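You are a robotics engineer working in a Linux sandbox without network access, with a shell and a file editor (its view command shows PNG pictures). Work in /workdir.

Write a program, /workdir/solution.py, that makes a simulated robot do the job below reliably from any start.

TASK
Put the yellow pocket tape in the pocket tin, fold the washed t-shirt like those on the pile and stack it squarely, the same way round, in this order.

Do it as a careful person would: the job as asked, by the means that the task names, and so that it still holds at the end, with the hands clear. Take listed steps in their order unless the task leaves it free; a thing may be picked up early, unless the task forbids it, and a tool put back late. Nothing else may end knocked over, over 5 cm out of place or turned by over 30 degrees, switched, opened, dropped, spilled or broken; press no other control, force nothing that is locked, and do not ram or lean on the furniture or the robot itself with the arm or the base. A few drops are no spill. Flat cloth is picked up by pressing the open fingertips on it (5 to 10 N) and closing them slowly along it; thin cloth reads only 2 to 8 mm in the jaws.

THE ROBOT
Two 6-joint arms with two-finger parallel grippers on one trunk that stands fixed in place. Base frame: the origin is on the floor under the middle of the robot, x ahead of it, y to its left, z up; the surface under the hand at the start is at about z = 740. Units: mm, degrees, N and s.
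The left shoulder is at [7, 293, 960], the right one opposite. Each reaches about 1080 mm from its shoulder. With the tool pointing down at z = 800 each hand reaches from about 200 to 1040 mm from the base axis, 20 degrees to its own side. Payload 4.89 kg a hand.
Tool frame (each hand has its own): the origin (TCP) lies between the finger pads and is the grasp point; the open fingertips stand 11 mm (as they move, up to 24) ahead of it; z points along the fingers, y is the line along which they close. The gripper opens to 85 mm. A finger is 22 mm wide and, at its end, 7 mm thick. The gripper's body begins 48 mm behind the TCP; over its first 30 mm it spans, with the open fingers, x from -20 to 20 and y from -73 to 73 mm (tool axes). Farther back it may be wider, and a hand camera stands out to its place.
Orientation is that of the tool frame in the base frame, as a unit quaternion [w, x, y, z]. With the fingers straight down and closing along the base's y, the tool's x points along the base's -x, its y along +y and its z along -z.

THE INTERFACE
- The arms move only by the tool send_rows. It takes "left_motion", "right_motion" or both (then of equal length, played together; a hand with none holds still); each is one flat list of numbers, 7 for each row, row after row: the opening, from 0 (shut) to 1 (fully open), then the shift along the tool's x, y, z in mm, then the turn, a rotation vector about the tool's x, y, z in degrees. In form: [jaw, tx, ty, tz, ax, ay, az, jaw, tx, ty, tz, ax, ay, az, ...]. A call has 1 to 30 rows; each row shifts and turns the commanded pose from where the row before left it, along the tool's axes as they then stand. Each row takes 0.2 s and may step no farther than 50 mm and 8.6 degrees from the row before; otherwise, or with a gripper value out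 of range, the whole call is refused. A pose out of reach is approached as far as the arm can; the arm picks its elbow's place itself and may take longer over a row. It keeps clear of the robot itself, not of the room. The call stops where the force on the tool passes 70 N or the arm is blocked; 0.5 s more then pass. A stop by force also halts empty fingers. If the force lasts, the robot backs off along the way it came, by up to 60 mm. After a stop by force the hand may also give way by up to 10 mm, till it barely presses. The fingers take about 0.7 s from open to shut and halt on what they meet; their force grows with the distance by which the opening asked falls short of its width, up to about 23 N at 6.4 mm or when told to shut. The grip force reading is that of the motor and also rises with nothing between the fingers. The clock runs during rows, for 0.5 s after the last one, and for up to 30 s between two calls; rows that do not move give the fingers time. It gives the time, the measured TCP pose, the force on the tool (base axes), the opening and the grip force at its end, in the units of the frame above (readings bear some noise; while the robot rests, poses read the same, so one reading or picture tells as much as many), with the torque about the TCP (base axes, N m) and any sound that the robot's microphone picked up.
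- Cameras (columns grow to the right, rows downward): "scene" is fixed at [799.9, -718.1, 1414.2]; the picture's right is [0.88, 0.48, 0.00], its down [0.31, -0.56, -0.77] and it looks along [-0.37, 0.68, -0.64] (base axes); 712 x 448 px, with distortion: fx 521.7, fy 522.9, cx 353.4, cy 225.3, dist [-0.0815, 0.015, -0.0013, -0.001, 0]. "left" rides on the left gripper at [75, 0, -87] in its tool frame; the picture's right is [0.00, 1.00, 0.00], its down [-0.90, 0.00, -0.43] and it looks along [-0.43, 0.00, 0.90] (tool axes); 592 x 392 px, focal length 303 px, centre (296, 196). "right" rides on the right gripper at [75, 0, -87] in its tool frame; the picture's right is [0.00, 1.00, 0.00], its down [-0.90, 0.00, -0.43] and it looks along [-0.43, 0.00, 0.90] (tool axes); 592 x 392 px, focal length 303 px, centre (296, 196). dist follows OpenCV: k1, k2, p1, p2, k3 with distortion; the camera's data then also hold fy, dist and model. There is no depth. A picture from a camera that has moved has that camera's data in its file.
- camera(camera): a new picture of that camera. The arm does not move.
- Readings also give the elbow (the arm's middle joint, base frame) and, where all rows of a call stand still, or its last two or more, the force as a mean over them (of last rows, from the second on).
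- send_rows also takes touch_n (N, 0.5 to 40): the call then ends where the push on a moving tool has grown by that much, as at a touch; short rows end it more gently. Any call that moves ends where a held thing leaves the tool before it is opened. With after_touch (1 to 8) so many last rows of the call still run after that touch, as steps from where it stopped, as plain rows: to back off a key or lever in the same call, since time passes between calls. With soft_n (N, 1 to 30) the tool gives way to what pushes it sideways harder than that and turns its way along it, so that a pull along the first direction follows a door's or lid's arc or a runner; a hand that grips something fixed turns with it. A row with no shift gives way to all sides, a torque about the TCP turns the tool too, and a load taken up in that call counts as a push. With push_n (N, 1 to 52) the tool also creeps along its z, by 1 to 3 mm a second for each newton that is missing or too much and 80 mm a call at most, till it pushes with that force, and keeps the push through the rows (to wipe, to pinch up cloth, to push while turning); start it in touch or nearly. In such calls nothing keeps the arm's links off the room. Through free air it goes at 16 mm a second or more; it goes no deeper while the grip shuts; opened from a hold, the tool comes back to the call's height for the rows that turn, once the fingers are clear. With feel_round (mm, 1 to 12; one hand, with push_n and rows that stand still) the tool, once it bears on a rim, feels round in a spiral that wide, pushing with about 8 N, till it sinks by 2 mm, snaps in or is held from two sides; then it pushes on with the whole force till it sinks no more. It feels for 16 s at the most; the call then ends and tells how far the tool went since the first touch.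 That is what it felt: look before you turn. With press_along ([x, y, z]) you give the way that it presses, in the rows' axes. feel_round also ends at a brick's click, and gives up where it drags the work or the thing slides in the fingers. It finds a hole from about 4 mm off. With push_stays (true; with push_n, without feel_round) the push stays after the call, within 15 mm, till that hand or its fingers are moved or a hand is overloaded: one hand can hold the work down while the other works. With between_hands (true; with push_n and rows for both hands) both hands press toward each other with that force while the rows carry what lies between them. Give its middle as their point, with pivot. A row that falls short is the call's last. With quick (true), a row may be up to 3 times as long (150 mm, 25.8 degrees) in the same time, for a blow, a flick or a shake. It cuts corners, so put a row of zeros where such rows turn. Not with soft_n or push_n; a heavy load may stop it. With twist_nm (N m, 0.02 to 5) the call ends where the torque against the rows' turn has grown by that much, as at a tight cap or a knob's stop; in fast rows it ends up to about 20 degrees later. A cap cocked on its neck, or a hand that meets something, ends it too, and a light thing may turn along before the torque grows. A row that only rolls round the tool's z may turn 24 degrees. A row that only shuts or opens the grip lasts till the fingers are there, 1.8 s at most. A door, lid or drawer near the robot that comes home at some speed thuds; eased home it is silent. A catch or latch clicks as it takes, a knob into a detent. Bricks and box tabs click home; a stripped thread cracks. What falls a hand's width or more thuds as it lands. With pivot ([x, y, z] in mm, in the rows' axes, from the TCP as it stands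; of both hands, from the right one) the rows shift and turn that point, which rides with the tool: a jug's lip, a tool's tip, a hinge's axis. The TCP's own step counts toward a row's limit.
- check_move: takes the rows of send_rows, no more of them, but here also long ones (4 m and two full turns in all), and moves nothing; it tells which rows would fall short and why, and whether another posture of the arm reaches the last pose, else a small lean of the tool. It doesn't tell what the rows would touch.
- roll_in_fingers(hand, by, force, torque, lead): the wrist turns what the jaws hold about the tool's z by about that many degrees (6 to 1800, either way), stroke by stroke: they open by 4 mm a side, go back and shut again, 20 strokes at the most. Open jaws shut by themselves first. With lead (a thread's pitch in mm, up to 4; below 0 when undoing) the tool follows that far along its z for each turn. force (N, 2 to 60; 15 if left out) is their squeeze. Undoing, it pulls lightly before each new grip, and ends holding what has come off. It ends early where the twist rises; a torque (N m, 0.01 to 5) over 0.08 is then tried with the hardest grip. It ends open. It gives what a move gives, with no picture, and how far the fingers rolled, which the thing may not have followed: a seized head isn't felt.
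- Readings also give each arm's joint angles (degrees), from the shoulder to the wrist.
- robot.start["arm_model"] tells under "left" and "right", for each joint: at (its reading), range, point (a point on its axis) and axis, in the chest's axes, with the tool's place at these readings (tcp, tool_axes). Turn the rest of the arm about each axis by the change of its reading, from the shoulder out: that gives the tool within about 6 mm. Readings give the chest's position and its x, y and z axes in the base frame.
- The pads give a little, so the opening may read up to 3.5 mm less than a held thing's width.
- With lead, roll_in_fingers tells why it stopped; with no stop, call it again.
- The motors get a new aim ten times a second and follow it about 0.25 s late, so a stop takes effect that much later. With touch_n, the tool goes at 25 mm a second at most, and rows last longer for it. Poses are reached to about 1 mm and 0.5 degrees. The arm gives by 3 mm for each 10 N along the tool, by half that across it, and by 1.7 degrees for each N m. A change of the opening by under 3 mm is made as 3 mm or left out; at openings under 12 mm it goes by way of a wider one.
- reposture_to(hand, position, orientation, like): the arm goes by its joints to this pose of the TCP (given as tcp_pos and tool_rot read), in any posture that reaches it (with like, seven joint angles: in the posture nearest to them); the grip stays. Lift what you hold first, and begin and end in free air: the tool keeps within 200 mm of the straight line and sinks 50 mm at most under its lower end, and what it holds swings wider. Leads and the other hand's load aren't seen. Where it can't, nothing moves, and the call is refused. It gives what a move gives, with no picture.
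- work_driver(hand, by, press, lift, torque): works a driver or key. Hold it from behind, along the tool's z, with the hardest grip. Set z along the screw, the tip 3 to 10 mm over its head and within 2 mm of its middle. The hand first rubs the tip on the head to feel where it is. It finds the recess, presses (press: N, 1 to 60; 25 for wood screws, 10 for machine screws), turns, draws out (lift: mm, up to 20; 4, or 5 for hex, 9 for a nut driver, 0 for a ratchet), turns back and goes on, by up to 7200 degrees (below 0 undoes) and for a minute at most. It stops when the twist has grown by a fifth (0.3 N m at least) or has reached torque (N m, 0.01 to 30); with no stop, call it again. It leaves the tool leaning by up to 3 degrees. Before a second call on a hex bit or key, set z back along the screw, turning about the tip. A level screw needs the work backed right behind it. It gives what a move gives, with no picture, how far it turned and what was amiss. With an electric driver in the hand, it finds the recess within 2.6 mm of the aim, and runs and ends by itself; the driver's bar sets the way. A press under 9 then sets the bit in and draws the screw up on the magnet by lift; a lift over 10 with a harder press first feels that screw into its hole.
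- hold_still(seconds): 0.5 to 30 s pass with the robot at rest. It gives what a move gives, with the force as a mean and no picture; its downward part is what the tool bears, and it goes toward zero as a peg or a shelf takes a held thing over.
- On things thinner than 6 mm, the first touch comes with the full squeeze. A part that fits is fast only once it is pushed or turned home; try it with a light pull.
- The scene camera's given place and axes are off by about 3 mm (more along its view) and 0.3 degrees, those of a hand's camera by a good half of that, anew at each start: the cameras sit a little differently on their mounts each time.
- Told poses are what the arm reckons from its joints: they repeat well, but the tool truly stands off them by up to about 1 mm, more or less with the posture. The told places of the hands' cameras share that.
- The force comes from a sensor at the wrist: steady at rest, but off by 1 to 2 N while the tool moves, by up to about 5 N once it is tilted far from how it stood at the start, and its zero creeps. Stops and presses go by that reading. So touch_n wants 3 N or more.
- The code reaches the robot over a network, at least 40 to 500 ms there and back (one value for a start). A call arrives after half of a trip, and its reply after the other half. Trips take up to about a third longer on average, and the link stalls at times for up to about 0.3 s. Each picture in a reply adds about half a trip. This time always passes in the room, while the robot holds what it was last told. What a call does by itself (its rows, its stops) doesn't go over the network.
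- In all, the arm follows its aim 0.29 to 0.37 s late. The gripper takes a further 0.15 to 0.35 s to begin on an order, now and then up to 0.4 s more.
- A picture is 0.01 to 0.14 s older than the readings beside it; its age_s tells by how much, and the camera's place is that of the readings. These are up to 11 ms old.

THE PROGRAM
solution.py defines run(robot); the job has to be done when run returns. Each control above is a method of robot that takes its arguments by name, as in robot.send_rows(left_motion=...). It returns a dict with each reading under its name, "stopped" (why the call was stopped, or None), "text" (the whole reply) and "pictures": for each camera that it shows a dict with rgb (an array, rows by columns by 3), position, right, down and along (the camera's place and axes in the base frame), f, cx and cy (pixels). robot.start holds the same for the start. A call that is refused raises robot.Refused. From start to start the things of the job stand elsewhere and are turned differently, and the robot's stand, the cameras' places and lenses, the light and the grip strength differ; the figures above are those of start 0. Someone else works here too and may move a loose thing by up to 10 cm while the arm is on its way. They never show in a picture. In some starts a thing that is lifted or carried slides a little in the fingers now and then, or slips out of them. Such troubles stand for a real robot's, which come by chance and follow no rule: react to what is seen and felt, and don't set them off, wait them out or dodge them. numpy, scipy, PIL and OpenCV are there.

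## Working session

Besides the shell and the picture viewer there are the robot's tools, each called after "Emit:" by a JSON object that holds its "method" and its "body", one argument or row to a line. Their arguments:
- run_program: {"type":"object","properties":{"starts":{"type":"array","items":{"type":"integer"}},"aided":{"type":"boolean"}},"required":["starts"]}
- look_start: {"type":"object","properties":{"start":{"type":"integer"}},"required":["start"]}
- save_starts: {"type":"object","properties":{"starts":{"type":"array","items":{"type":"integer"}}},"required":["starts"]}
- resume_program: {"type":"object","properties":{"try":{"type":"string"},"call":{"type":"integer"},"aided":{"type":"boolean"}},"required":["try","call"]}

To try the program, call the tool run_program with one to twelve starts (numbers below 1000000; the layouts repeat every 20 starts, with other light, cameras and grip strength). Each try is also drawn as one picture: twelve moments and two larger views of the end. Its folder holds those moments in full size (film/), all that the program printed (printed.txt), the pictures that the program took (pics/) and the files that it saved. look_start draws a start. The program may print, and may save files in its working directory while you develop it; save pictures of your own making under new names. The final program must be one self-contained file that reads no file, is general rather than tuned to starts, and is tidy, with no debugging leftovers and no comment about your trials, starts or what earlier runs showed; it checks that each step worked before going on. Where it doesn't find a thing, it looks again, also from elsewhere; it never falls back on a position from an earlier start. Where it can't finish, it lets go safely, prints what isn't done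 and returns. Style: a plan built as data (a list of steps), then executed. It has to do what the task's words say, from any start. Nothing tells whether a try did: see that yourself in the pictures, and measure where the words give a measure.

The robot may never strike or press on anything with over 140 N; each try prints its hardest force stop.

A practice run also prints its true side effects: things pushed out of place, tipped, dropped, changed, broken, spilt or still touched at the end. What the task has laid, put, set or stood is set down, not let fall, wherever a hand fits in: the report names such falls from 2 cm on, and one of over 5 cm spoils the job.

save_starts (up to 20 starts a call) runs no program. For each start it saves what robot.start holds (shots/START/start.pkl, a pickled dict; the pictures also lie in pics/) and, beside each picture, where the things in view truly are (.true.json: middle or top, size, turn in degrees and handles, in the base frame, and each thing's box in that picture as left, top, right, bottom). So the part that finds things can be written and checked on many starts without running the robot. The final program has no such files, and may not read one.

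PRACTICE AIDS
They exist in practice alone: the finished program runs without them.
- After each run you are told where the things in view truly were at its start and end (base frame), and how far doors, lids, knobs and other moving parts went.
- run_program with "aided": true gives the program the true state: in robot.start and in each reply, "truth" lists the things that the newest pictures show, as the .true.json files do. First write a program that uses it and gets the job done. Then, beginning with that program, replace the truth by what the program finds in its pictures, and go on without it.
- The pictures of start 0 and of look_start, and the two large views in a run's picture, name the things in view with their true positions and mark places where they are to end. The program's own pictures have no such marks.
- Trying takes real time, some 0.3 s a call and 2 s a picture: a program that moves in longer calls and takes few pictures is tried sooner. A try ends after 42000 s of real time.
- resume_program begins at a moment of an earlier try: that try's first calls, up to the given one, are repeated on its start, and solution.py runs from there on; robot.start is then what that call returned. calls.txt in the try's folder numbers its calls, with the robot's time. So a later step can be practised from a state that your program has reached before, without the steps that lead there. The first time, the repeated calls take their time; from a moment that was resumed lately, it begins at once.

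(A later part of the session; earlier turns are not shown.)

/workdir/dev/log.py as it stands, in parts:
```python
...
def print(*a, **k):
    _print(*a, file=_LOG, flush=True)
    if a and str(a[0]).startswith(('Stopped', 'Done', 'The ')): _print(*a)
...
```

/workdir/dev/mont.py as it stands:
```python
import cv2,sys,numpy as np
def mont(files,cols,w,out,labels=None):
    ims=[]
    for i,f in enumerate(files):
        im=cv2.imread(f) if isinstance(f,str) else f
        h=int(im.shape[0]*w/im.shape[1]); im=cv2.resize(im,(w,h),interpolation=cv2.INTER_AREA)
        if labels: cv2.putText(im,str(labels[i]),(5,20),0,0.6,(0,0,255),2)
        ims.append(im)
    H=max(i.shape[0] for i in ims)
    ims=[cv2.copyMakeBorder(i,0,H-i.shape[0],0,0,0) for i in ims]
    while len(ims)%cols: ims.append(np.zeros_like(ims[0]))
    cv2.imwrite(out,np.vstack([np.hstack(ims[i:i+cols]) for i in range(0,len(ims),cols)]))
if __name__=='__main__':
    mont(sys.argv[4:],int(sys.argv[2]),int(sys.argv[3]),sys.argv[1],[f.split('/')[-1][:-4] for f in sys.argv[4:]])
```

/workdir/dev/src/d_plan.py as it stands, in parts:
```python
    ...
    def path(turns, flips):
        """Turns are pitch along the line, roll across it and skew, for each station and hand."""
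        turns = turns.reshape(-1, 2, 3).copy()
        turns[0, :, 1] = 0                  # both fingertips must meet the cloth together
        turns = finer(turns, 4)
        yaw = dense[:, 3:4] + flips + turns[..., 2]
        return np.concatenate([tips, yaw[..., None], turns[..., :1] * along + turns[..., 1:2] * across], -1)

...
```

```bash
cd /workdir/runs; for k in 1 2 4 6 14 16; do echo "== $k"; grep -E "CHECK|cloth|!!|PLAN|fold<|STACK" 013_start$k/log.txt | cut -c1-250 | sed -e "s/'own_corners'//; s/\.0//g"; ls 013_start$k/pics | grep png | tr '\n' ' '; done
```

```text
== 1
   cloth  {'centre': [605, -190, 742], 'top_z': 747, : [[238, 59, 742], [238, -439, 742], [787, -552, 741], [787, 172, 741]], 'lies_open': 1, 'neck': [918, -190, 742]}
   PLAN strip [769.4 438.7 -85. ] spot [ 455.2 -406.8  -15.7] args (array([ 235.8, -188.3,    0. ]), array([535.9, 208.2,  -1.1]), array([ 457.1, -739.7,  -15.7]), 800, Edges(near=np.float64(225), far=np.float64(995), left=np.float64(545)))
 61 ( 215) _follow<travel<pinch<fold<fold_sides     | [264 -55 771   0   0   0] F[ 0 -1  1] w42.5 | [870 -55 769   0  -1   0] F[0 0 0] w42.9 
   CHECK [ 42.8  25.  217.2  98.7 197.1  53.1  21.8 234.1  49.1 239.4 439.1] every row is in reach
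 62.7 ( 234) _follow<pinch<fold<fold_sides            | [265 -55 745   0   0   0] F[ 0 -2  2] w42.5 | [871 -55 745   0  -1   0] F[0 0 0] w42.9 
 67.8 ( 481) grip<pinch<fold<fold_sides               | [266 -56 742   0   1   0] F[ 0 -2  7] w3.5 | [871 -55 742   0   0   0] F[-1 -1  8] w3.9 
 72.9 ( 719) _follow<fold<fold_sides                  | [ 363  -23 1250  -44    5    5] F[ 1 -2  0] w3.5 | [ 790 -453 1248  -45    9    8] F[-1  0 -2] w3.5 
   cloth  {'centre': [603, -264, 1075], 'top_z': 1265, : [[357, 13, 1160], [335, -14, 886], [716, -408, 768], [765, -347, 1054]], 'lies_open': 0.11, 'neck': [819, -480, 1130]}
 78.7 ( 910) _follow<fold<fold_sides                  | [ 863  415 1252  -87   20    0] F[ 1 -1  0] w3.5 | [ 892 -187 1252  -87   28    8] F[-1 -1 -2] w3.5 
   cloth  {'centre': [879, 77, 1076], 'top_z': 1267, : [[885, 446, 1164], [848, 442, 889], [866, -106, 768], [947, -91, 1064]], 'lies_open': 0.11, 'neck': [895, -227, 1131]}
 86.6 (1173) _follow<fold<fold_sides                  | [655 398 973 -87   3   0] F[ 0 -1  1] w3.5 | [ 685 -207  974  -87    5    2] F[ 0  0 -1] w3.5 
   cloth  {'centre': [684, 59, 833], 'top_z': 989, : [[675, 428, 884], [717, 427, 742], [863, -102, 742], [723, -113, 777]], 'lies_open': 0.32, 'neck': [670, -246, 855]}
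 91.4 (1366) _follow<fold<fold_sides                  | [890 420 751 -85   0   0] F[ 0 -1  1] w3.5 | [ 943 -183  750  -85    3    1] F[-2  0  1] w3.5 
   cloth  {'centre': [801, 70, 748], 'top_z': 769, : [[812, 441, 741], [737, 430, 742], [883, -96, 741], [759, -110, 753]], 'lies_open': 0.51, 'neck': [826, -233, 742]}
 93.4 (1429) grip<release<fold<fold_sides             | [890 420 750 -85   0   0] F[ 0 -1  1] w33.5 | [ 943 -183  750  -85    3    1] F[-1  0  0] w33.5 
 95.1 (1458) _follow<withdraw<release<fold<fold_sides | [890 420 810 -85   0   0] F[-1 -1  0] w33.5 | [ 941 -184  809  -85    3    1] F[0 0 0] w33.5 
   cloth  {'centre': [800, 71, 747], 'top_z': 769, : [[812, 440, 742], [737, 430, 742], [883, -96, 741], [759, -109, 753]], 'lies_open': 0.51, 'neck': [825, -233, 742]}
137.7 (1584) _follow<travel<pinch<fold<fold_onto_pile | [ 895  134  772 -174   -3    0] F[-1 -1  1] w42.9 | [695 116 774   5   5   0] F[0 0 0] w43.3 
   CHECK [ 23.4  18.1  24.5  66.  250.1 102.8  24.9 160.6 307.9  24.7  89.9] every row is in reach
139.4 (1600) _follow<pinch<fold<fold_onto_pile        | [ 895  132  749 -174   -3    0] F[ 0 -1  1] w42.9 | [696 115 749   5   5   0] F[0 0 0] w43.3 
143.1 (1720) grip<pinch<fold<fold_onto_pile           | [ 895  132  744 -174   -3    0] F[ 1 -2  7] w6.2 | [697 116 745   4   5   0] F[ 1 -1  7] w5.1 
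147.1 (1856) _follow<fold<fold_onto_pile              | [ 895  132 1136 -170   15  -18] F[ 0 -1  1] w5.9 | [ 695  114 1135    5   18   -5] F[ 0 -1 -1] w5.1 
   cloth  {'centre': [803, 123, 978], 'top_z': 1154, : [[921, 157, 830], [743, 132, 832], [806, 133, 886], [823, 99, 862]], 'lies_open': 08, 'neck': [796, 92, 794]}
153.2 (2065) _follow<fold<fold_onto_pile              | [ 672 -356 1194 -105   32  -35] F[ 3 -1  0] w5.1 | [ 621 -549 1196   75    6    3] F[ 0  0 -1] w4.7 
   cloth  {'centre': [647, -455, 1038], 'top_z': 1217, : [[658, -364, 891], [610, -527, 887], [639, -460, 934], [659, -430, 930]], 'lies_open': 08, 'neck': [665, -451, 855]}
161.6 (2417) _follow<fold<fold_onto_pile              | [ 323 -261  826 -106   11  -13] F[ 1 -2  1] w4.7 | [ 271 -455  825   75   -8   -2] F[1 0 0] w4.7 
   cloth  {'centre': [440, -396, 815], 'top_z': 845, : [[575, -337, 800], [525, -510, 803], [520, -435, 802], [540, -401, 804]], 'lies_open': 0.29, 'neck': [618, -445, 800]}
163.5 (2482) grip<release<fold<fold_onto_pile         | [ 323 -261  826 -106   11  -13] F[ 1 -2  1] w33.9 | [ 271 -455  825   75   -8   -2] F[0 0 0] w33.9 
165.2 (2511) _follow<withdraw<release<fold<fold_onto_pile | [ 316 -253  884 -106   11  -13] F[ 0 -1  1] w33.9 | [ 275 -454  885   75   -8   -2] F[ 0  0 -1] w33.9 
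   STACKPOSE [469397791530299, -404.5237630544362, -15.360497687276824]
   cloth final {'centre': [441, -396, 815], 'top_z': 839, : [[575, -337, 800], [525, -510, 803], [520, -435, 802], [540, -401, 803]], 'lies_open': 0.3, 'neck': [618, -445, 800]}
   STACKPOSE [440.6902781939001, -727.6358940930988, -16.950072219067625]
   cloth final {'centre': [424, -718, 815], 'top_z': 839, : [[559, -659, 800], [508, -832, 803], [503, -757, 802], [523, -724, 803]], 'lies_open': 0.3, 'neck': [601, -767, 800]}
000_left.png 000_right.png 000_scene.png 002_left.png 003_right.png 006_left.png 007_right.png 010_left.png 012_left.png 024_left.png 027_left.png 036_scene.png 039_scene.png 043_scene.png 045_scene.png 050_right.png 053_right.png 064_right.png 072_scene.png 074_scene.png 078_scene.png 083_right.png 085_right.png 088_right.png 098_right.png 100_right.png 102_right.png == 2
   cloth  {'centre': [655, -240, 742], 'top_z': 747, : [[288, 9, 742], [288, -489, 742], [837, -602, 741], [837, 122, 741]], 'lies_open': 1, 'neck': [968, -240, 742]}
   PLAN strip [872. 440. -90.] spot [ 500.7 -445.8    1.2] args (array([ 287.5, -241.8,   -0. ]), array([570.5, 210.6,  -7.9]), array([ 558.7, -804.6,    1.2]), 800, Edges(near=np.float64(250), far=np.float64(1045), left=np.float64(490)))
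 77.6 ( 294) _follow<travel<pinch<fold<fold_sides     | [ 317 -104  775   -1   17    0] F[0 0 1] w41.9 | [ 923 -114  771   -1    4    0] F[0 0 0] w42.2 
   CHECK [ 28.2  24.8 201.8  52.4 220.5  36.5  24.7 221.7  67.3 250.1 492.5] every row is in reach
 79.2 ( 319) _follow<pinch<fold<fold_sides            | [ 317 -104  748   -1   17    0] F[0 0 1] w41.9 | [ 922 -115  745   -1    4    0] F[0 0 0] w42.2 
 85.5 ( 619) grip<pinch<fold<fold_sides               | [ 319 -105  745   -1   17    0] F[2 0 7] w3.3 | [ 923 -115  743   -1    4    0] F[0 1 7] w4.3 
 90.5 ( 828) _follow<fold<fold_sides                  | [ 413  -79 1250  -45   14    0] F[ 0 -1  0] w3.3 | [ 843 -506 1248  -45   18    8] F[-1  2 -1] w4 
   cloth  {'centre': [656, -319, 1076], 'top_z': 1263, : [[407, -40, 1159], [393, -67, 883], [771, -468, 775], [805, -425, 1035]], 'lies_open': 0.1, 'neck': [874, -535, 1137]}
 96.5 (1003) _follow<fold<fold_sides                  | [ 947  410 1254  -89   33   -7] F[0 0 0] w3.3 | [ 955 -195 1253  -89   40    4] F[0 2 0] w4 
   cloth  {'centre': [953, 70, 1080], 'top_z': 1266, : [[974, 442, 1167], [932, 434, 887], [930, -115, 777], [1002, -102, 1051]], 'lies_open': 0.1, 'neck': [964, -235, 1138]}
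104.4 (1257) _follow<fold<fold_sides                  | [739 411 974 -90   4 -10] F[-1  0  0] w3.3 | [ 747 -195  973  -89    6   -1] F[0 1 0] w3.6 
   cloth  {'centre': [752, 71, 832], 'top_z': 987, : [[761, 442, 882], [797, 434, 742], [912, -112, 742], [746, -109, 761]], 'lies_open': 0.31, 'neck': [727, -232, 859]}
109 (1421) _follow<fold<fold_sides                  | [995 411 751 -91   8 -17] F[-3  0  2] w3.3 | [ 986 -194  750  -91   12   -1] F[0 1 1] w3.6 
   cloth  {'centre': [872, 73, 747], 'top_z': 765, : [[916, 443, 742], [841, 437, 742], [940, -113, 741], [789, -106, 745]], 'lies_open': 0.5, 'neck': [864, -232, 742]}
111.3 (1480) grip<release<fold<fold_sides             | [995 412 749 -91   8 -17] F[-1  1  1] w34 | [ 986 -194  750  -91   12   -1] F[0 1 0] w33.7 
112.9 (1521) _follow<withdraw<release<fold<fold_sides | [990 422 808 -91   8 -17] F[-1  1  0] w34 | [ 978 -194  809  -91   12   -1] F[0 1 0] w33.7 
   cloth  {'centre': [871, 74, 747], 'top_z': 764, : [[905, 439, 742], [841, 437, 742], [940, -111, 741], [789, -106, 745]], 'lies_open': 0.51, 'neck': [862, -231, 742]}
153.6 (1653) _follow<travel<pinch<fold<fold_onto_pile | [972 123 777   0  13   0] F[1 0 2] w41.9 | [775 125 779   0  26   0] F[1 1 0] w42.9 
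   CHECK [ 17.8  22.3  58.6 101.3 250.1 119.7  36.2  93.  324.  124.9 146. ] every row is in reach
155.2 (1672) _follow<pinch<fold<fold_onto_pile        | [973 124 750   0  13   0] F[0 0 1] w41.9 | [772 125 753   0  26   0] F[1 1 0] w42.9 
159.1 (1802) grip<pinch<fold<fold_onto_pile           | [975 124 746  -1  14   0] F[-1  0  7] w5.9 | [777 125 748   0  26   0] F[1 1 8] w5 
163.1 (1949) _follow<fold<fold_onto_pile              | [ 972  125 1135    0   28  -27] F[-1  2  0] w5 | [ 773  127 1135    0   23   10] F[ 0  2 -1] w5 
   cloth  {'centre': [883, 124, 972], 'top_z': 1151, : [[1025, 144, 823], [807, 142, 824], [876, 129, 873], [914, 113, 843]], 'lies_open': 09, 'neck': [872, 95, 791]}
168.9 (2149) _follow<fold<fold_onto_pile              | [ 686 -340 1197   92   45  -24] F[0 2 0] w5 | [ 690 -540 1196   91    1   -2] F[ 0  1 -1] w4.3 
   cloth  {'centre': [690, -454, 1036], 'top_z': 1216, : [[667, -343, 887], [679, -589, 884], [690, -478, 917], [685, -445, 927]], 'lies_open': 09, 'neck': [690, -447, 860]}
177.3 (2472) _follow<fold<fold_onto_pile              | [ 323 -346  827   92   -1    0] F[0 0 0] w4.3 | [ 327 -547  826   91  -20    2] F[0 0 0] w4.3 
   cloth  {'centre': [473, -457, 813], 'top_z': 845, : [[579, -345, 800], [594, -592, 785], [574, -493, 803], [582, -444, 802]], 'lies_open': 0.31, 'neck': [654, -452, 800]}
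179 (2531) grip<release<fold<fold_onto_pile         | [ 323 -346  827   92   -1    0] F[ 0 -1  1] w34.3 | [ 327 -547  826   91  -20    2] F[0 0 0] w34.3 
180.6 (2572) _follow<withdraw<release<fold<fold_onto_pile | [ 323 -346  886   92   -1    0] F[0 0 0] w34.3 | [ 338 -549  884   91  -20    2] F[ 0  0 -1] w34.3 
   STACKPOSE [503.31603951636436, -443.24866753531023, 114321361794789]
   cloth final {'centre': [474, -457, 812], 'top_z': 845, : [[579, -345, 800], [594, -592, 784], [574, -493, 803], [582, -445, 801]], 'lies_open': 0.31, 'neck': [654, -452, 800]}
   STACKPOSE [540.9709080383592, -819.3818448610455, -6.207656058134068]
   cloth final {'centre': [528, -810, 812], 'top_z': 845, : [[632, -697, 800], [649, -944, 782], [628, -845, 803], [636, -796, 801]], 'lies_open': 0.31, 'neck': [708, -803, 800]}
000_left.png 000_right.png 000_scene.png 002_left.png 003_right.png 006_left.png 007_right.png 010_left.png 012_left.png 025_left.png 027_left.png 036_scene.png 039_scene.png 043_scene.png 045_scene.png 050_right.png 053_right.png 063_right.png 071_scene.png 073_scene.png 076_scene.png 080_right.png 083_right.png 085_right.png 089_right.png 099_right.png 101_right.png 103_right.png == 4
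   cloth  {'centre': [705, -290, 742], 'top_z': 747, : [[338, -41, 742], [338, -539, 742], [888, -652, 741], [887, 72, 741]], 'lies_open': 1, 'neck': [1019, -290, 742]}
   PLAN strip [365.6 -92.  -15. ] spot [ 484.9 -498.2    0.9] args (array([ 336.5, -291.9,    0.2]), array([659.1, 163.2,  17.8]), array([ 541.1, -857.3,    0.9]), 800, Edges(near=np.float64(300), far=np.float64(1095), left=np.float64(445)))
 71.5 ( 293) _follow<travel<pinch<fold<fold_sides     | [ 366 -160  778    0  -30    0] F[0 0 0] w42.5 | [ 970 -156  776    0   30    0] F[-1  1  1] w42.5 
   CHECK [ 14.7  25.  401.4 567.2 249.7 196.6  23.4 426.4 139.5 250.4 668.2] every row is in reach
 72.9 ( 316) _follow<pinch<fold<fold_sides            | [ 366 -159  751    0  -30    0] F[0 0 0] w42.5 | [ 971 -157  750    0   30    0] F[-1  1  0] w42.5 
 81.1 ( 699) grip<pinch<fold<fold_sides               | [ 362 -159  747    0  -30    0] F[1 0 8] w4 | [ 974 -156  748    0   30    0] F[-3 -1  6] w3.1 
 85.9 ( 878) _follow<fold<fold_sides                  | [ 464 -127 1250  -45   -7   -6] F[ 0 -1 -1] w3.7 | [ 893 -557 1248  -45   26  -10] F[-2  1 -1] w3.1 
   cloth  {'centre': [703, -367, 1079], 'top_z': 1265, : [[463, -91, 1159], [438, -108, 896], [815, -505, 769], [861, -464, 1045]], 'lies_open': 0.1, 'neck': [924, -585, 1128]}
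 89.6 ( 982) _follow<fold<fold_sides                  | [ 417  -14 1254  -18   -4   -8] F[ 1  0 -1] w3.7 | [ 996 -191 1254  -17   38   45] F[-2  2  1] w3.1 
   cloth  {'centre': [742, -112, 1083], 'top_z': 1268, : [[400, 16, 1162], [385, -13, 899], [912, -167, 774], [930, -120, 1055]], 'lies_open': 0.1, 'neck': [1041, -189, 1136]}
 96.8 (1227) _follow<fold<fold_sides                  | [ 365 -211  973   -9  -30  -16] F[ 1 -1  0] w3.7 | [ 943 -391  972  -17   11    7] F[0 1 0] w3.1 
   cloth  {'centre': [692, -303, 833], 'top_z': 989, : [[342, -198, 878], [354, -148, 742], [900, -178, 741], [878, -346, 767]], 'lies_open': 0.31, 'neck': [978, -384, 850]}
101.1 (1386) _follow<fold<fold_sides                  | [423  15 750 -15 -28   7] F[ 0 -1  3] w3.7 | [1008 -143  751  -15   28   -8] F[-2  0  5] w3.1 
   cloth  {'centre': [725, -181, 747], 'top_z': 765, : [[378, -55, 742], [365, -110, 741], [907, -134, 741], [884, -309, 751]], 'lies_open': 0.49, 'neck': [1022, -264, 742]}
103.5 (1460) grip<release<fold<fold_sides             | [423  15 749 -15 -28   7] F[0 0 1] w33.5 | [1008 -144  751  -15   28   -8] F[-2  2  0] w34.1 
104.9 (1487) _follow<withdraw<release<fold<fold_sides | [440  10 805 -15 -28   7] F[0 0 0] w33.5 | [ 992 -138  804  -15   28   -8] F[-2  2  0] w34.1 
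   cloth  {'centre': [724, -183, 747], 'top_z': 765, : [[381, -66, 742], [365, -110, 742], [907, -134, 741], [883, -310, 751]], 'lies_open': 0.49, 'neck': [1020, -265, 742]}
144.4 (1621) _follow<travel<pinch<fold<fold_onto_pile | [ 693  -62  772 -104    0    0] F[ 0 -1  0] w42.8 | [ 642 -274  774   76    0   -1] F[0 0 0] w41.9 
   CHECK [ 15.6  24.1 284.3 396.1 250.1 124.9  87.7  93.5 409.4  92.2 140.2] every row is in reach
145.6 (1644) _follow<pinch<fold<fold_onto_pile        | [ 694  -60  749 -104    0    0] F[0 0 2] w42.8 | [ 641 -273  748   76    0   -1] F[0 0 1] w41.9 
154.1 (1980) grip<pinch<fold<fold_onto_pile           | [ 695  -61  744 -104    0    0] F[-1  1  7] w3.7 | [ 642 -274  744   76    0    0] F[-2  0  7] w4 
157.9 (2110) _follow<fold<fold_onto_pile              | [ 694  -58 1136 -104    3   -4] F[ 0  0 -1] w3.7 | [ 640 -273 1137   76    0    0] F[ 0  1 -1] w3.7 
   cloth  {'centre': [670, -172, 958], 'top_z': 1154, : [[680, -37, 828], [569, -313, 830], [662, -254, 814], [694, -91, 815]], 'lies_open': 0.11, 'neck': [677, -173, 775]}
161.4 (2210) _follow<fold<fold_onto_pile              | [ 672 -376 1196  -88   32  -39] F[ 1  0 -2] w3.1 | [ 681 -595 1197   92    0    0] F[ 1  1 -1] w3.7 
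   cloth  {'centre': [677, -489, 1020], 'top_z': 1220, : [[635, -359, 892], [627, -657, 890], [687, -565, 873], [667, -399, 879]], 'lies_open': 0.11, 'neck': [671, -479, 837]}
169.1 (2470) _follow<fold<fold_onto_pile              | [ 310 -390  835  -85   -9    1] F[0 0 0] w3.1 | [ 317 -609  835   92  -12   -8] F[1 0 0] w3.7 
< truncated lines 97-114 >
...58, : [[966, 458, 1143], [946, 453, 883], [920, -98, 774], [964, -93, 1027]], 'lies_open': 0.1, 'neck': [932, -216, 1140]}
 84.2 (1275) _follow<fold<fold_sides                  | [727 430 956 -92   0   5] F[0 0 0] w3.1 | [ 704 -172  956  -92    1   -2] F[ 0  0 -1] w3.7 
   cloth  {'centre': [728, 92, 821], 'top_z': 969, : [[743, 460, 854], [811, 454, 742], [906, -87, 741], [682, -88, 745]], 'lies_open': 0.33, 'neck': [702, -213, 848]}
 88.4 (1434) _follow<fold<fold_sides                  | [945 430 750 -90   0  26] F[-2  0  2] w3.7 | [ 944 -176  750  -90    8  -13] F[-1  0  2] w4 
   cloth  {'centre': [837, 90, 747], 'top_z': 765, : [[855, 458, 742], [831, 453, 742], [941, -82, 741], [731, -90, 755]], 'lies_open': 0.47, 'neck': [844, -218, 742]}
 89.8 (1473) grip<release<fold<fold_sides             | [945 430 749 -90   0  26] F[0 0 0] w34.4 | [ 944 -176  749  -90    8  -13] F[ 0 -1  0] w34.1 
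 91.3 (1494) _follow<withdraw<release<fold<fold_sides | [946 415 806 -90   0  26] F[-1  1  0] w34.4 | [ 939 -168  808  -90    8  -13] F[ 0 -2 -1] w34.1 
   cloth  {'centre': [836, 90, 747], 'top_z': 764, : [[852, 457, 742], [831, 453, 742], [942, -81, 741], [730, -90, 754]], 'lies_open': 0.47, 'neck': [843, -218, 742]}
132.2 (1608) _follow<travel<pinch<fold<fold_onto_pile | [930 142 775   0   3   0] F[0 0 1] w42.5 | [742 143 777   0  15   0] F[ 0 -1  1] w42.8 
   CHECK [ 21.7  19.6  79.4 119.7 250.3 115.4  25.  120.2 336.3  60.2 129.5] every row is in reach
133.5 (1631) _follow<pinch<fold<fold_onto_pile        | [930 143 749   0   4   0] F[0 0 1] w42.5 | [740 142 751   0  15   0] F[ 0 -1  1] w42.8 
142.2 (2000) grip<pinch<fold<fold_onto_pile           | [931 142 745   0   4   0] F[-1  0  7] w8.4 | [742 142 746   0  15   1] F[0 0 8] w6.8 
146.2 (2176) _follow<fold<fold_onto_pile              | [ 931  142 1136   -1   18  -26] F[1 0 0] w6.8 | [ 740  144 1135    4   17   10] F[ 0 -1 -1] w6.5 
   cloth  {'centre': [839, 139, 967], 'top_z': 1151, : [[945, 152, 822], [744, 159, 816], [858, 138, 845], [815, 118, 853]], 'lies_open': 09, 'neck': [845, 104, 789]}
152 (2398) _follow<fold<fold_onto_pile              | [ 698 -331 1196   86   35  -32] F[2 1 1] w5.9 | [ 687 -521 1197   87    5    9] F[0 0 0] w4.7 
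   cloth  {'centre': [694, -435, 1032], 'top_z': 1217, : [[680, -348, 888], [677, -564, 880], [704, -446, 891], [717, -454, 928]], 'lies_open': 08, 'neck': [700, -412, 857]}
160.1 (2632) _follow<fold<fold_onto_pile              | [ 336 -309  826   85   10  -10] F[1 0 1] w5.6 | [ 323 -497  827   86   -9   -1] F[1 0 0] w4.7 
   cloth  {'centre': [484, -423, 814], 'top_z': 843, : [[614, -344, 807], [577, -580, 773], [612, -450, 801], [592, -456, 820]], 'lies_open': 0.29, 'neck': [657, -420, 801]}
161.7 (2677) grip<release<fold<fold_onto_pile         | [ 336 -310  826   85   10  -10] F[1 0 1] w33.5 | [ 323 -497  827   86   -9   -1] F[0 0 0] w33.5 
163.1 (2716) _follow<withdraw<release<fold<fold_onto_pile | [ 331 -304  884   85   10  -10] F[0 0 0] w33.5 | [ 329 -496  886   86   -9   -1] F[ 0  0 -1] w34.1 
   STACKPOSE [507.907005166583, -414.69092855345053, -3.714796627379401]
   cloth final {'centre': [485, -423, 813], 'top_z': 844, : [[614, -344, 807], [577, -580, 772], [612, -450, 800], [593, -456, 819]], 'lies_open': 0.29, 'neck': [657, -420, 801]}
   STACKPOSE [556.9483357726915, -829.235509786009, -12.25146821823821]
   cloth final {'centre': [547, -823, 813], 'top_z': 844, : [[679, -749, 807], [633, -981, 769], [674, -854, 800], [655, -860, 819]], 'lies_open': 0.3, 'neck': [720, -825, 801]}
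000_left.png 000_right.png 000_scene.png 002_left.png 003_right.png 006_left.png 007_right.png 010_left.png 012_left.png 025_left.png 027_left.png 035_scene.png 038_scene.png 042_scene.png 044_scene.png 049_right.png 052_right.png 063_right.png 071_scene.png 073_scene.png 077_scene.png 082_right.png 084_right.png 087_right.png 097_right.png 099_right.png 101_right.png == 14
   cloth  {'centre': [705, -240, 742], 'top_z': 747, : [[338, 9, 742], [338, -489, 742], [888, -602, 741], [887, 122, 741]], 'lies_open': 1, 'neck': [1019, -240, 742]}
   PLAN strip [399.6  90.  -30. ] spot [ 515.2 -447.4    4.1] args (array([ 338.7, -238.5,   -0. ]), array([662. , 204.6, -30.5]), array([ 515.7, -788.3,    4.1]), 800, Edges(near=np.float64(300), far=np.float64(1100), left=np.float64(495)))
 57.9 ( 194) _follow<travel<pinch<fold<fold_sides     | [ 368 -106  775   -1   28    0] F[1 1 0] w42.5 | [ 973 -116  773   -1   15    0] F[ 1 -1  0] w42.5 
   CHECK [ 29.4  98.4 358.8 654.7  97.   67.5  24.8 393.8 135.5 250.4 609.5] every row is in reach
 59.4 ( 208) _follow<pinch<fold<fold_sides            | [ 369 -105  750   -1   28    0] F[ 0  0 -1] w42.5 | [ 974 -116  747   -1   15    0] F[1 0 1] w42.5 
 67.9 ( 586) grip<pinch<fold<fold_sides               | [ 372 -107  747   -1   28   -1] F[0 0 8] w4 | [ 976 -116  745   -1   16    0] F[-1 -1  7] w6 
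 72.7 ( 771) _follow<fold<fold_sides                  | [ 465  -76 1244  -45   20  -20] F[ 1  0 -2] w3.5 | [ 894 -504 1243  -45   26  -10] F[ 1  1 -1] w5.2 
   cloth  {'centre': [708, -318, 1070], 'top_z': 1255, : [[455, -44, 1146], [450, -62, 874], [820, -471, 770], [861, -420, 1028]], 'lies_open': 0.11, 'neck': [929, -532, 1134]}
 76.7 ( 883) _follow<fold<fold_sides                  | [ 468  149 1249  -29   25  -14] F[ 1  0 -2] w3.5 | [ 995 -147 1248  -29   51    5] F[ 1  0 -1] w5.2 
   cloth  {'centre': [767, -19, 1074], 'top_z': 1259, : [[450, 177, 1150], [445, 149, 878], [926, -125, 774], [939, -87, 1028]], 'lies_open': 0.1, 'neck': [1036, -168, 1140]}
 84.3 (1082) _follow<fold<fold_sides                  | [362 -36 963 -29  25 -14] F[ 0  0 -2] w3.5 | [ 888 -331  963  -29   22   -4] F[0 0 0] w4.8 
   cloth  {'centre': [666, -191, 825], 'top_z': 974, : [[340, -11, 864], [384, 42, 742], [915, -122, 741], [804, -308, 753]], 'lies_open': 0.33, 'neck': [922, -360, 854]}
 88.8 (1237) _follow<fold<fold_sides                  | [486 177 751 -31  24 -15] F[ 0 -2  3] w4 | [1003 -133  751  -31   22   -4] F[ 0 -1  1] w5.2 
   cloth  {'centre': [723, -91, 747], 'top_z': 766, : [[418, 122, 742], [400, 74, 742], [923, -97, 741], [827, -268, 748]], 'lies_open': 0.47, 'neck': [991, -242, 742]}
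 91 (1317) grip<release<fold<fold_sides             | [485 177 751 -31  24 -15] F[0 1 0] w33.5 | [1003 -133  751  -31   22   -4] F[ 1 -1  1] w34 
 92.5 (1351) _follow<withdraw<release<fold<fold_sides | [471 186 806 -31  24 -15] F[ 1  1 -2] w34 | [ 990 -131  808  -31   22   -4] F[ 1  0 -1] w34 
   cloth  {'centre': [722, -92, 747], 'top_z': 766, : [[418, 114, 742], [400, 73, 742], [923, -97, 741], [826, -268, 748]], 'lies_open': 0.47, 'neck': [989, -244, 742]}
130.9 (1491) _follow<travel<pinch<fold<fold_onto_pile | [ 712   11  773 -120   -5   -9] F[0 1 0] w42.8 | [ 628 -136  774   60    0    1] F[ 0 -1  1] w42.8 
   CHECK [ 24.3  24.9 206.5 380.1 250.1 109.9  85.6  91.8 399.8  73.3 140.7] every row is in reach
132.3 (1510) _follow<pinch<fold<fold_onto_pile        | [ 713   10  751 -120   -5   -9] F[ 0  0 -1] w42.8 | [ 628 -137  749   60    0    1] F[0 0 1] w42.8 
137.5 (1664) grip<pinch<fold<fold_onto_pile           | [ 714    8  746 -120   -5   -9] F[0 0 8] w3.5 | [ 629 -137  745   60    1    1] F[0 1 7] w8.8 
141.4 (1817) _follow<fold<fold_onto_pile              | [ 713   10 1136 -120   -6  -12] F[ 1  1 -2] w3.5 | [ 628 -137 1137   60   -1   -1] F[-1  0  0] w7.5 
   cloth  {'centre': [672, -64, 972], 'top_z': 1153, : [[724, 44, 828], [638, -97, 836], [693, -28, 860], [668, -100, 861]], 'lies_open': 08, 'neck': [688, -83, 787]}
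145.4 (1940) _follow<fold<fold_onto_pile              | [ 683 -339 1194  -84   22  -41] F[ 2  1 -2] w3.2 | [ 699 -507 1197   95    6    1] F[0 0 0] w7.2 
   cloth  {'centre': [693, -428, 1031], 'top_z': 1212, : [[671, -338, 881], [687, -476, 894], [680, -393, 915], [711, -450, 923]], 'lies_open': 07, 'neck': [705, -422, 850]}
153.4 (2250) _follow<fold<fold_onto_pile              | [ 323 -375  825  -84    5  -11] F[ 2  0 -1] w3.2 | [ 340 -543  825   96   -7   -4] F[ 1 -1  1] w7.2 
   cloth  {'centre': [482, -445, 814], 'top_z': 842, : [[587, -329, 813], [597, -490, 803], [575, -403, 801], [597, -456, 810]], 'lies_open': 0.29, 'neck': [665, -429, 800]}
155.1 (2334) grip<release<fold<fold_onto_pile         | [ 323 -375  825  -84    5  -11] F[ 1  0 -1] w34.5 | [ 340 -543  825   96   -7   -4] F[ 0 -1  1] w34.5 
156.6 (2393) _follow<withdraw<release<fold<fold_onto_pile | [ 320 -367  884  -84    5  -11] F[ 0  0 -2] w34.5 | [ 344 -541  884   96   -7   -4] F[0 0 1] w34.5 
   STACKPOSE [508113417885587, -442.18708233299964, 5.956293934539538]
   cloth final {'centre': [483, -445, 813], 'top_z': 842, : [[588, -329, 812], [598, -490, 803], [575, -403, 800], [598, -456, 810]], 'lies_open': 0.3, 'neck': [665, -429, 800]}
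   STACKPOSE [523.4866271329115, -782.8213733808248, 347319309206428]
   cloth final {'centre': [495, -779, 813], 'top_z': 842, : [[600, -665, 812], [611, -824, 803], [588, -737, 800], [611, -790, 809]], 'lies_open': 0.3, 'neck': [678, -762, 800]}
000_left.png 000_right.png 000_scene.png 002_left.png 003_right.png 006_left.png 007_right.png 009_left.png 012_left.png 024_left.png 026_left.png 034_scene.png 036_scene.png 040_scene.png 042_scene.png 047_right.png 050_right.png 060_right.png 068_scene.png 070_scene.png 074_scene.png 080_right.png 082_right.png 085_right.png 089_right.png 098_right.png 100_right.png 103_right.png 106_right.png == 16
   cloth  {'centre': [705, -190, 742], 'top_z': 747, : [[338, 59, 742], [338, -439, 742], [887, -552, 741], [887, 172, 741]], 'lies_open': 1, 'neck': [1018, -190, 742]}
   PLAN strip [ 909.   454.8 -100. ] spot [ 538.9 -398.6   -5.3] args (array([ 337.6, -186.7,   -0.1]), array([560.7, 256.5,  -6.1]), array([ 532. , -699.2,   -5.3]), 800, Edges(near=np.float64(300), far=np.float64(1095), left=np.float64(545)
 58.5 ( 198) _follow<travel<pinch<fold<fold_sides     | [369 -55 774   0  19   0] F[0 0 1] w42.6 | [972 -55 774   0  21   0] F[0 0 0] w42.6 
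   CHECK [ 36.5  24.7 164.3  84.8 205.5  79.6  24.3 163.3 166.  250.1 434.5] every row is in reach
 59.9 ( 212) _follow<pinch<fold<fold_sides            | [367 -53 749   0  19   0] F[0 0 1] w42.6 | [973 -54 749   0  21   0] F[0 0 0] w42.6 
 64 ( 391) grip<pinch<fold<fold_sides               | [370 -54 746   0  19   0] F[2 0 8] w3.4 | [976 -53 746   0  21   0] F[0 1 8] w4.9 
 69 ( 629) _follow<fold<fold_sides                  | [ 466  -24 1249  -45    2    1] F[ 0 -1 -1] w3.4 | [ 890 -451 1249  -45   25   19] F[-1  1  0] w4.2 
   cloth  {'centre': [703, -263, 1072], 'top_z': 1266, : [[459, 15, 1161], [438, -10, 878], [819, -406, 764], [848, -371, 1050]], 'lies_open': 0.11, 'neck': [929, -468, 1125]}
 74.6 ( 830) _follow<fold<fold_sides                  | [ 992  410 1258 -102   42    0] F[ 0 -1  0] w3.4 | [ 865 -181 1253 -102   24    7] F[0 1 0] w4.2 
   cloth  {'centre': [921, 79, 1082], 'top_z': 1271, : [[1023, 434, 1174], [990, 438, 885], [853, -90, 775], [907, -97, 1061]], 'lies_open': 0.11, 'neck': [885, -218, 1129]}
 81.9 (1076) _follow<fold<fold_sides                  | [ 791  447  972 -102    1   -1] F[-1  0  0] w3 | [ 660 -144  973 -102    0   -1] F[0 1 0] w3.4 
   cloth  {'centre': [729, 113, 832], 'top_z': 987, : [[816, 472, 881], [853, 458, 742], [846, -75, 741], [702, -66, 772]], 'lies_open': 0.31, 'neck': [642, -182, 848]}
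 86.4 (1257) _follow<fold<fold_sides                  | [1020  405  752 -100   13  -15] F[-2  0  5] w3 | [ 916 -193  751 -100    1  -16] F[0 0 2] w3.4 
   cloth  {'centre': [850, 89, 747], 'top_z': 766, : [[954, 444, 742], [875, 454, 742], [880, -76, 741], [744, -78, 745]], 'lies_open': 0.51, 'neck': [794, -212, 742]}
 88.9 (1362) grip<release<fold<fold_sides             | [1020  405  753 -100   13  -15] F[1 0 2] w33.8 | [ 916 -192  750 -100    1  -16] F[0 0 0] w33.4 
 90.4 (1408) _follow<withdraw<release<fold<fold_sides | [1012  414  807 -100   13  -15] F[0 1 0] w34.6 | [ 915 -183  808 -100    1  -16] F[0 0 0] w33.4 
   cloth  {'centre': [849, 89, 747], 'top_z': 764, : [[946, 442, 742], [875, 454, 742], [881, -75, 741], [743, -77, 745]], 'lies_open': 0.51, 'neck': [792, -211, 742]}
129.8 (1530) _follow<travel<pinch<fold<fold_onto_pile | [595 272 960  -2   2   0] F[0 0 0] w42.6 | [ 537 -438  960   -3    5   -1] F[-1  0  1] w42.2 
133.9 (1538) _follow<travel<pinch<fold<fold_onto_pile | [953 126 775  -9   9  -2] F[0 0 0] w42.2 | [756 161 783  -9  20  -3] F[ 0 -1  1] w42.2 
   CHECK [ 19.   24.8  86.1 160.4 250.8 160.4  30.5  99.3 368.1  85.2 143.6] every row is in reach
135.5 (1551) _follow<pinch<fold<fold_onto_pile        | [952 128 750  -9   9  -2] F[0 0 1] w42.2 | [755 159 752  -9  20  -3] F[ 0 -1  1] w42.2 
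144.4 (1879) grip<pinch<fold<fold_onto_pile           | [954 127 746  -9   9  -1] F[ 0 -2  6] w3.4 | [759 159 747  -9  20  -3] F[-1  0  8] w6.1 
148.4 (2038) _follow<fold<fold_onto_pile              | [ 954  129 1135   -9   20  -35] F[-1  2  1] w3 | [ 755  160 1136   -9   30    3] F[ 0 -1 -1] w4.9 
   cloth  {'centre': [871, 139, 971], 'top_z': 1156, : [[1004, 139, 829], [800, 160, 828], [869, 141, 878], [934, 136, 831]], 'lies_open': 09, 'neck': [847, 118, 791]}
154.1 (2231) _follow<fold<fold_onto_pile              | [ 736 -309 1194   85   45  -25] F[1 0 2] w3 | [ 719 -509 1196   85   -1   24] F[0 2 0] w4.6 
   cloth  {'centre': [729, -403, 1027], 'top_z': 1214, : [[707, -267, 877], [707, -496, 881], [724, -408, 927], [718, -325, 881]], 'lies_open': 09, 'neck': [734, -404, 852]}
162 (2525) _follow<fold<fold_onto_pile              | [ 375 -280  825   85    1    9] F[ 1 -1  0] w3 | [ 359 -480  825   86    2   20] F[0 1 1] w4.6 
   cloth  {'centre': [520, -381, 814], 'top_z': 857, : [[587, -256, 759], [629, -497, 802], [616, -409, 804], [648, -308, 800]], 'lies_open': 0.31, 'neck': [689, -406, 800]}
163.8 (2577) grip<release<fold<fold_onto_pile         | [ 375 -280  825   85    1    9] F[0 0 0] w34.6 | [ 359 -480  825   86    2   20] F[0 0 1] w33.4 
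165.3 (2613) _follow<withdraw<release<fold<fold_onto_pile | [ 375 -285  884   85    1    9] F[ 0 -1 -1] w34.6 | [ 357 -492  883   86    2   20] F[0 0 0] w33.4 
   STACKPOSE [543.8387643970938, -394.15077639975664, -4.701556835223982]
   cloth final {'centre': [521, -381, 813], 'top_z': 853, : [[585, -258, 760], [629, -497, 802], [616, -409, 804], [648, -308, 800]], 'lies_open': 0.32, 'neck': [689, -406, 800]}
   STACKPOSE [524219578264845, -700.4761681222939, -792509621373535]
   cloth final {'centre': [504, -683, 812], 'top_z': 847, : [[570, -554, 757], [609, -802, 802], [599, -713, 803], [635, -612, 800]], 'lies_open': 0.31, 'neck': [672, -713, 800]}
000_left.png 000_right.png 000_scene.png 002_left.png 003_right.png 006_left.png 007_right.png 010_left.png 012_left.png 025_left.png 027_left.png 035_scene.png 038_scene.png 042_scene.png 044_scene.png 049_right.png 052_right.png 063_right.png 072_scene.png 074_scene.png 077_scene.png 082_right.png 084_right.png 087_right.png 097_right.png 099_right.png 101_right.png 
```

```bash
cd /workdir/dev; python - <<'EOF'
from mont import mont
P={1:(50,83,85),2:(50,80,83),4:None,6:(49,82,84),14:(47,80,82),16:(49,82,84)}
import glob,os
print(sorted(os.path.basename(f) for f in glob.glob('/workdir/runs/013_start4/pics/*right.png')))
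fs=[];lab=[]
for k in P:
    L=sorted(glob.glob(f'/workdir/runs/013_start{k}/pics/*right.png'))
    L=[L[3],L[6],L[7]]
    fs+=L; lab+=[f'{k} '+os.path.basename(f)[:3] for f in L]
mont(fs,3,500,'a.png',lab)
EOF
```

```text
['000_right.png', '003_right.png', '007_right.png', '047_right.png', '050_right.png', '060_right.png', '078_right.png', '080_right.png', '083_right.png', '086_right.png', '096_right.png', '098_right.png', '101_right.png']
```

View /workdir/dev/a.png

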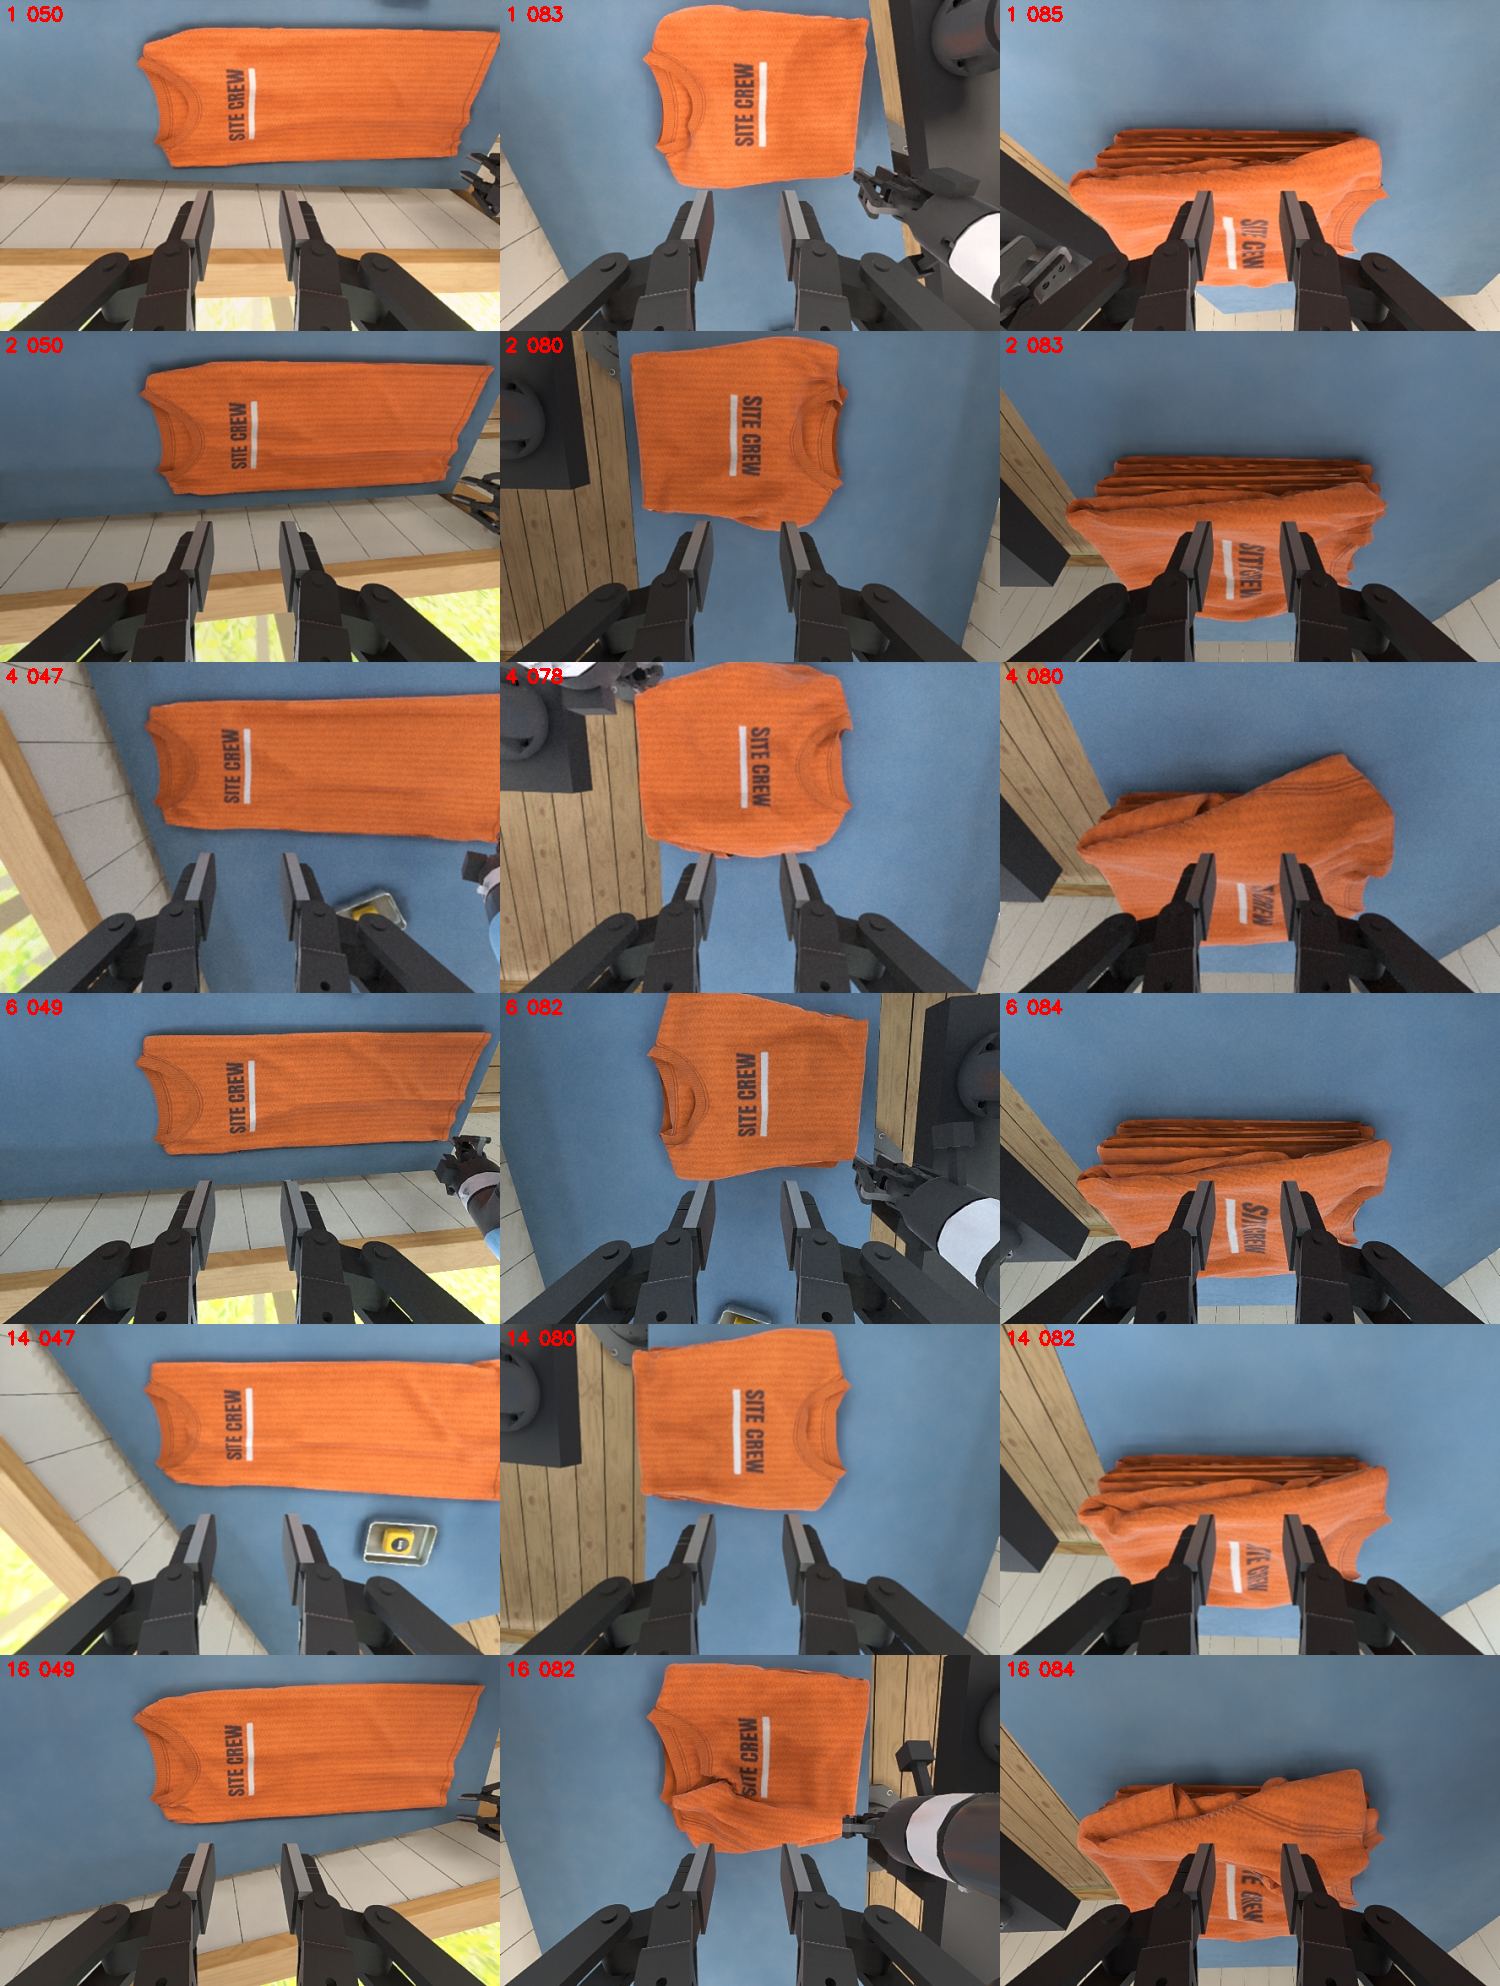

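```bash
cd /workdir/runs; sed -n 60,68p 013_start1/calls.txt | cut -c1-160; for k in 1 2 4 6 14 16; do echo == $k; grep -E "found (side|pile)" 013_start$k/log.txt | cut -c1-70| tail -3; done
```

```text
60 163.5 s send_rows
61 165.2 s send_rows
62 172.3 s send_rows
63 172.5 s camera
64 179.0 s send_rows
65 179.2 s camera
66 185.6 s send_rows
67 185.9 s camera
68 192.4 s send_rows
== 1
   found side-folded shirt [767.4 442.6 -85. ] 
   found pile [ 456.7 -737.8  -15.6] [([458.0, -738.0, 789.0], -16.0, 
   found pile [ 469.  -404.5  -15.4] [([467.0, -404.0, 789.0], -16.0, 
== 2
   found side-folded shirt [874.4 444.5 -90.4] 
   found pile [ 559.5 -802.8    1.4] [([561.0, -800.0, 789.0], 1.0, 0)
   found pile [ 503.3 -443.2    1. ] [([505.0, -441.0, 789.0], 1.0, 0)
== 4
   found side-folded shirt [357.  -88.7 -14.2] 
   found pile [ 539.6 -857.4    1.3] [([541.0, -856.0, 789.0], 1.0, 0)
   found pile [ 490.6 -492.7    2.2] [([492.0, -492.0, 789.0], 2.0, 0)
== 6
   found side-folded shirt [833.9 461.9 -89.8] 
   found pile [ 586.7 -824.3   -4. ] [([587.0, -823.0, 789.0], -4.0, 0
   found pile [ 507.9 -414.7   -3.7] [([508.0, -412.0, 789.0], -4.0, 0
== 14
   found side-folded shirt [392.6  95.8 -29.9] 
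   found pile [ 517.9 -787.     4.5] [([516.0, -787.0, 789.0], 4.0, 0)
   found pile [ 508.  -442.2    6. ] [([506.0, -442.0, 789.0], 5.0, 0)
== 16
   found side-folded shirt [903.8 459.7 -99. ] 
   found pile [ 532.8 -696.9   -5.3] [([533.0, -698.0, 789.0], -6.0, 0
   found pile [ 543.8 -394.2   -4.7] [([542.0, -395.0, 789.0], -5.0, 0
```

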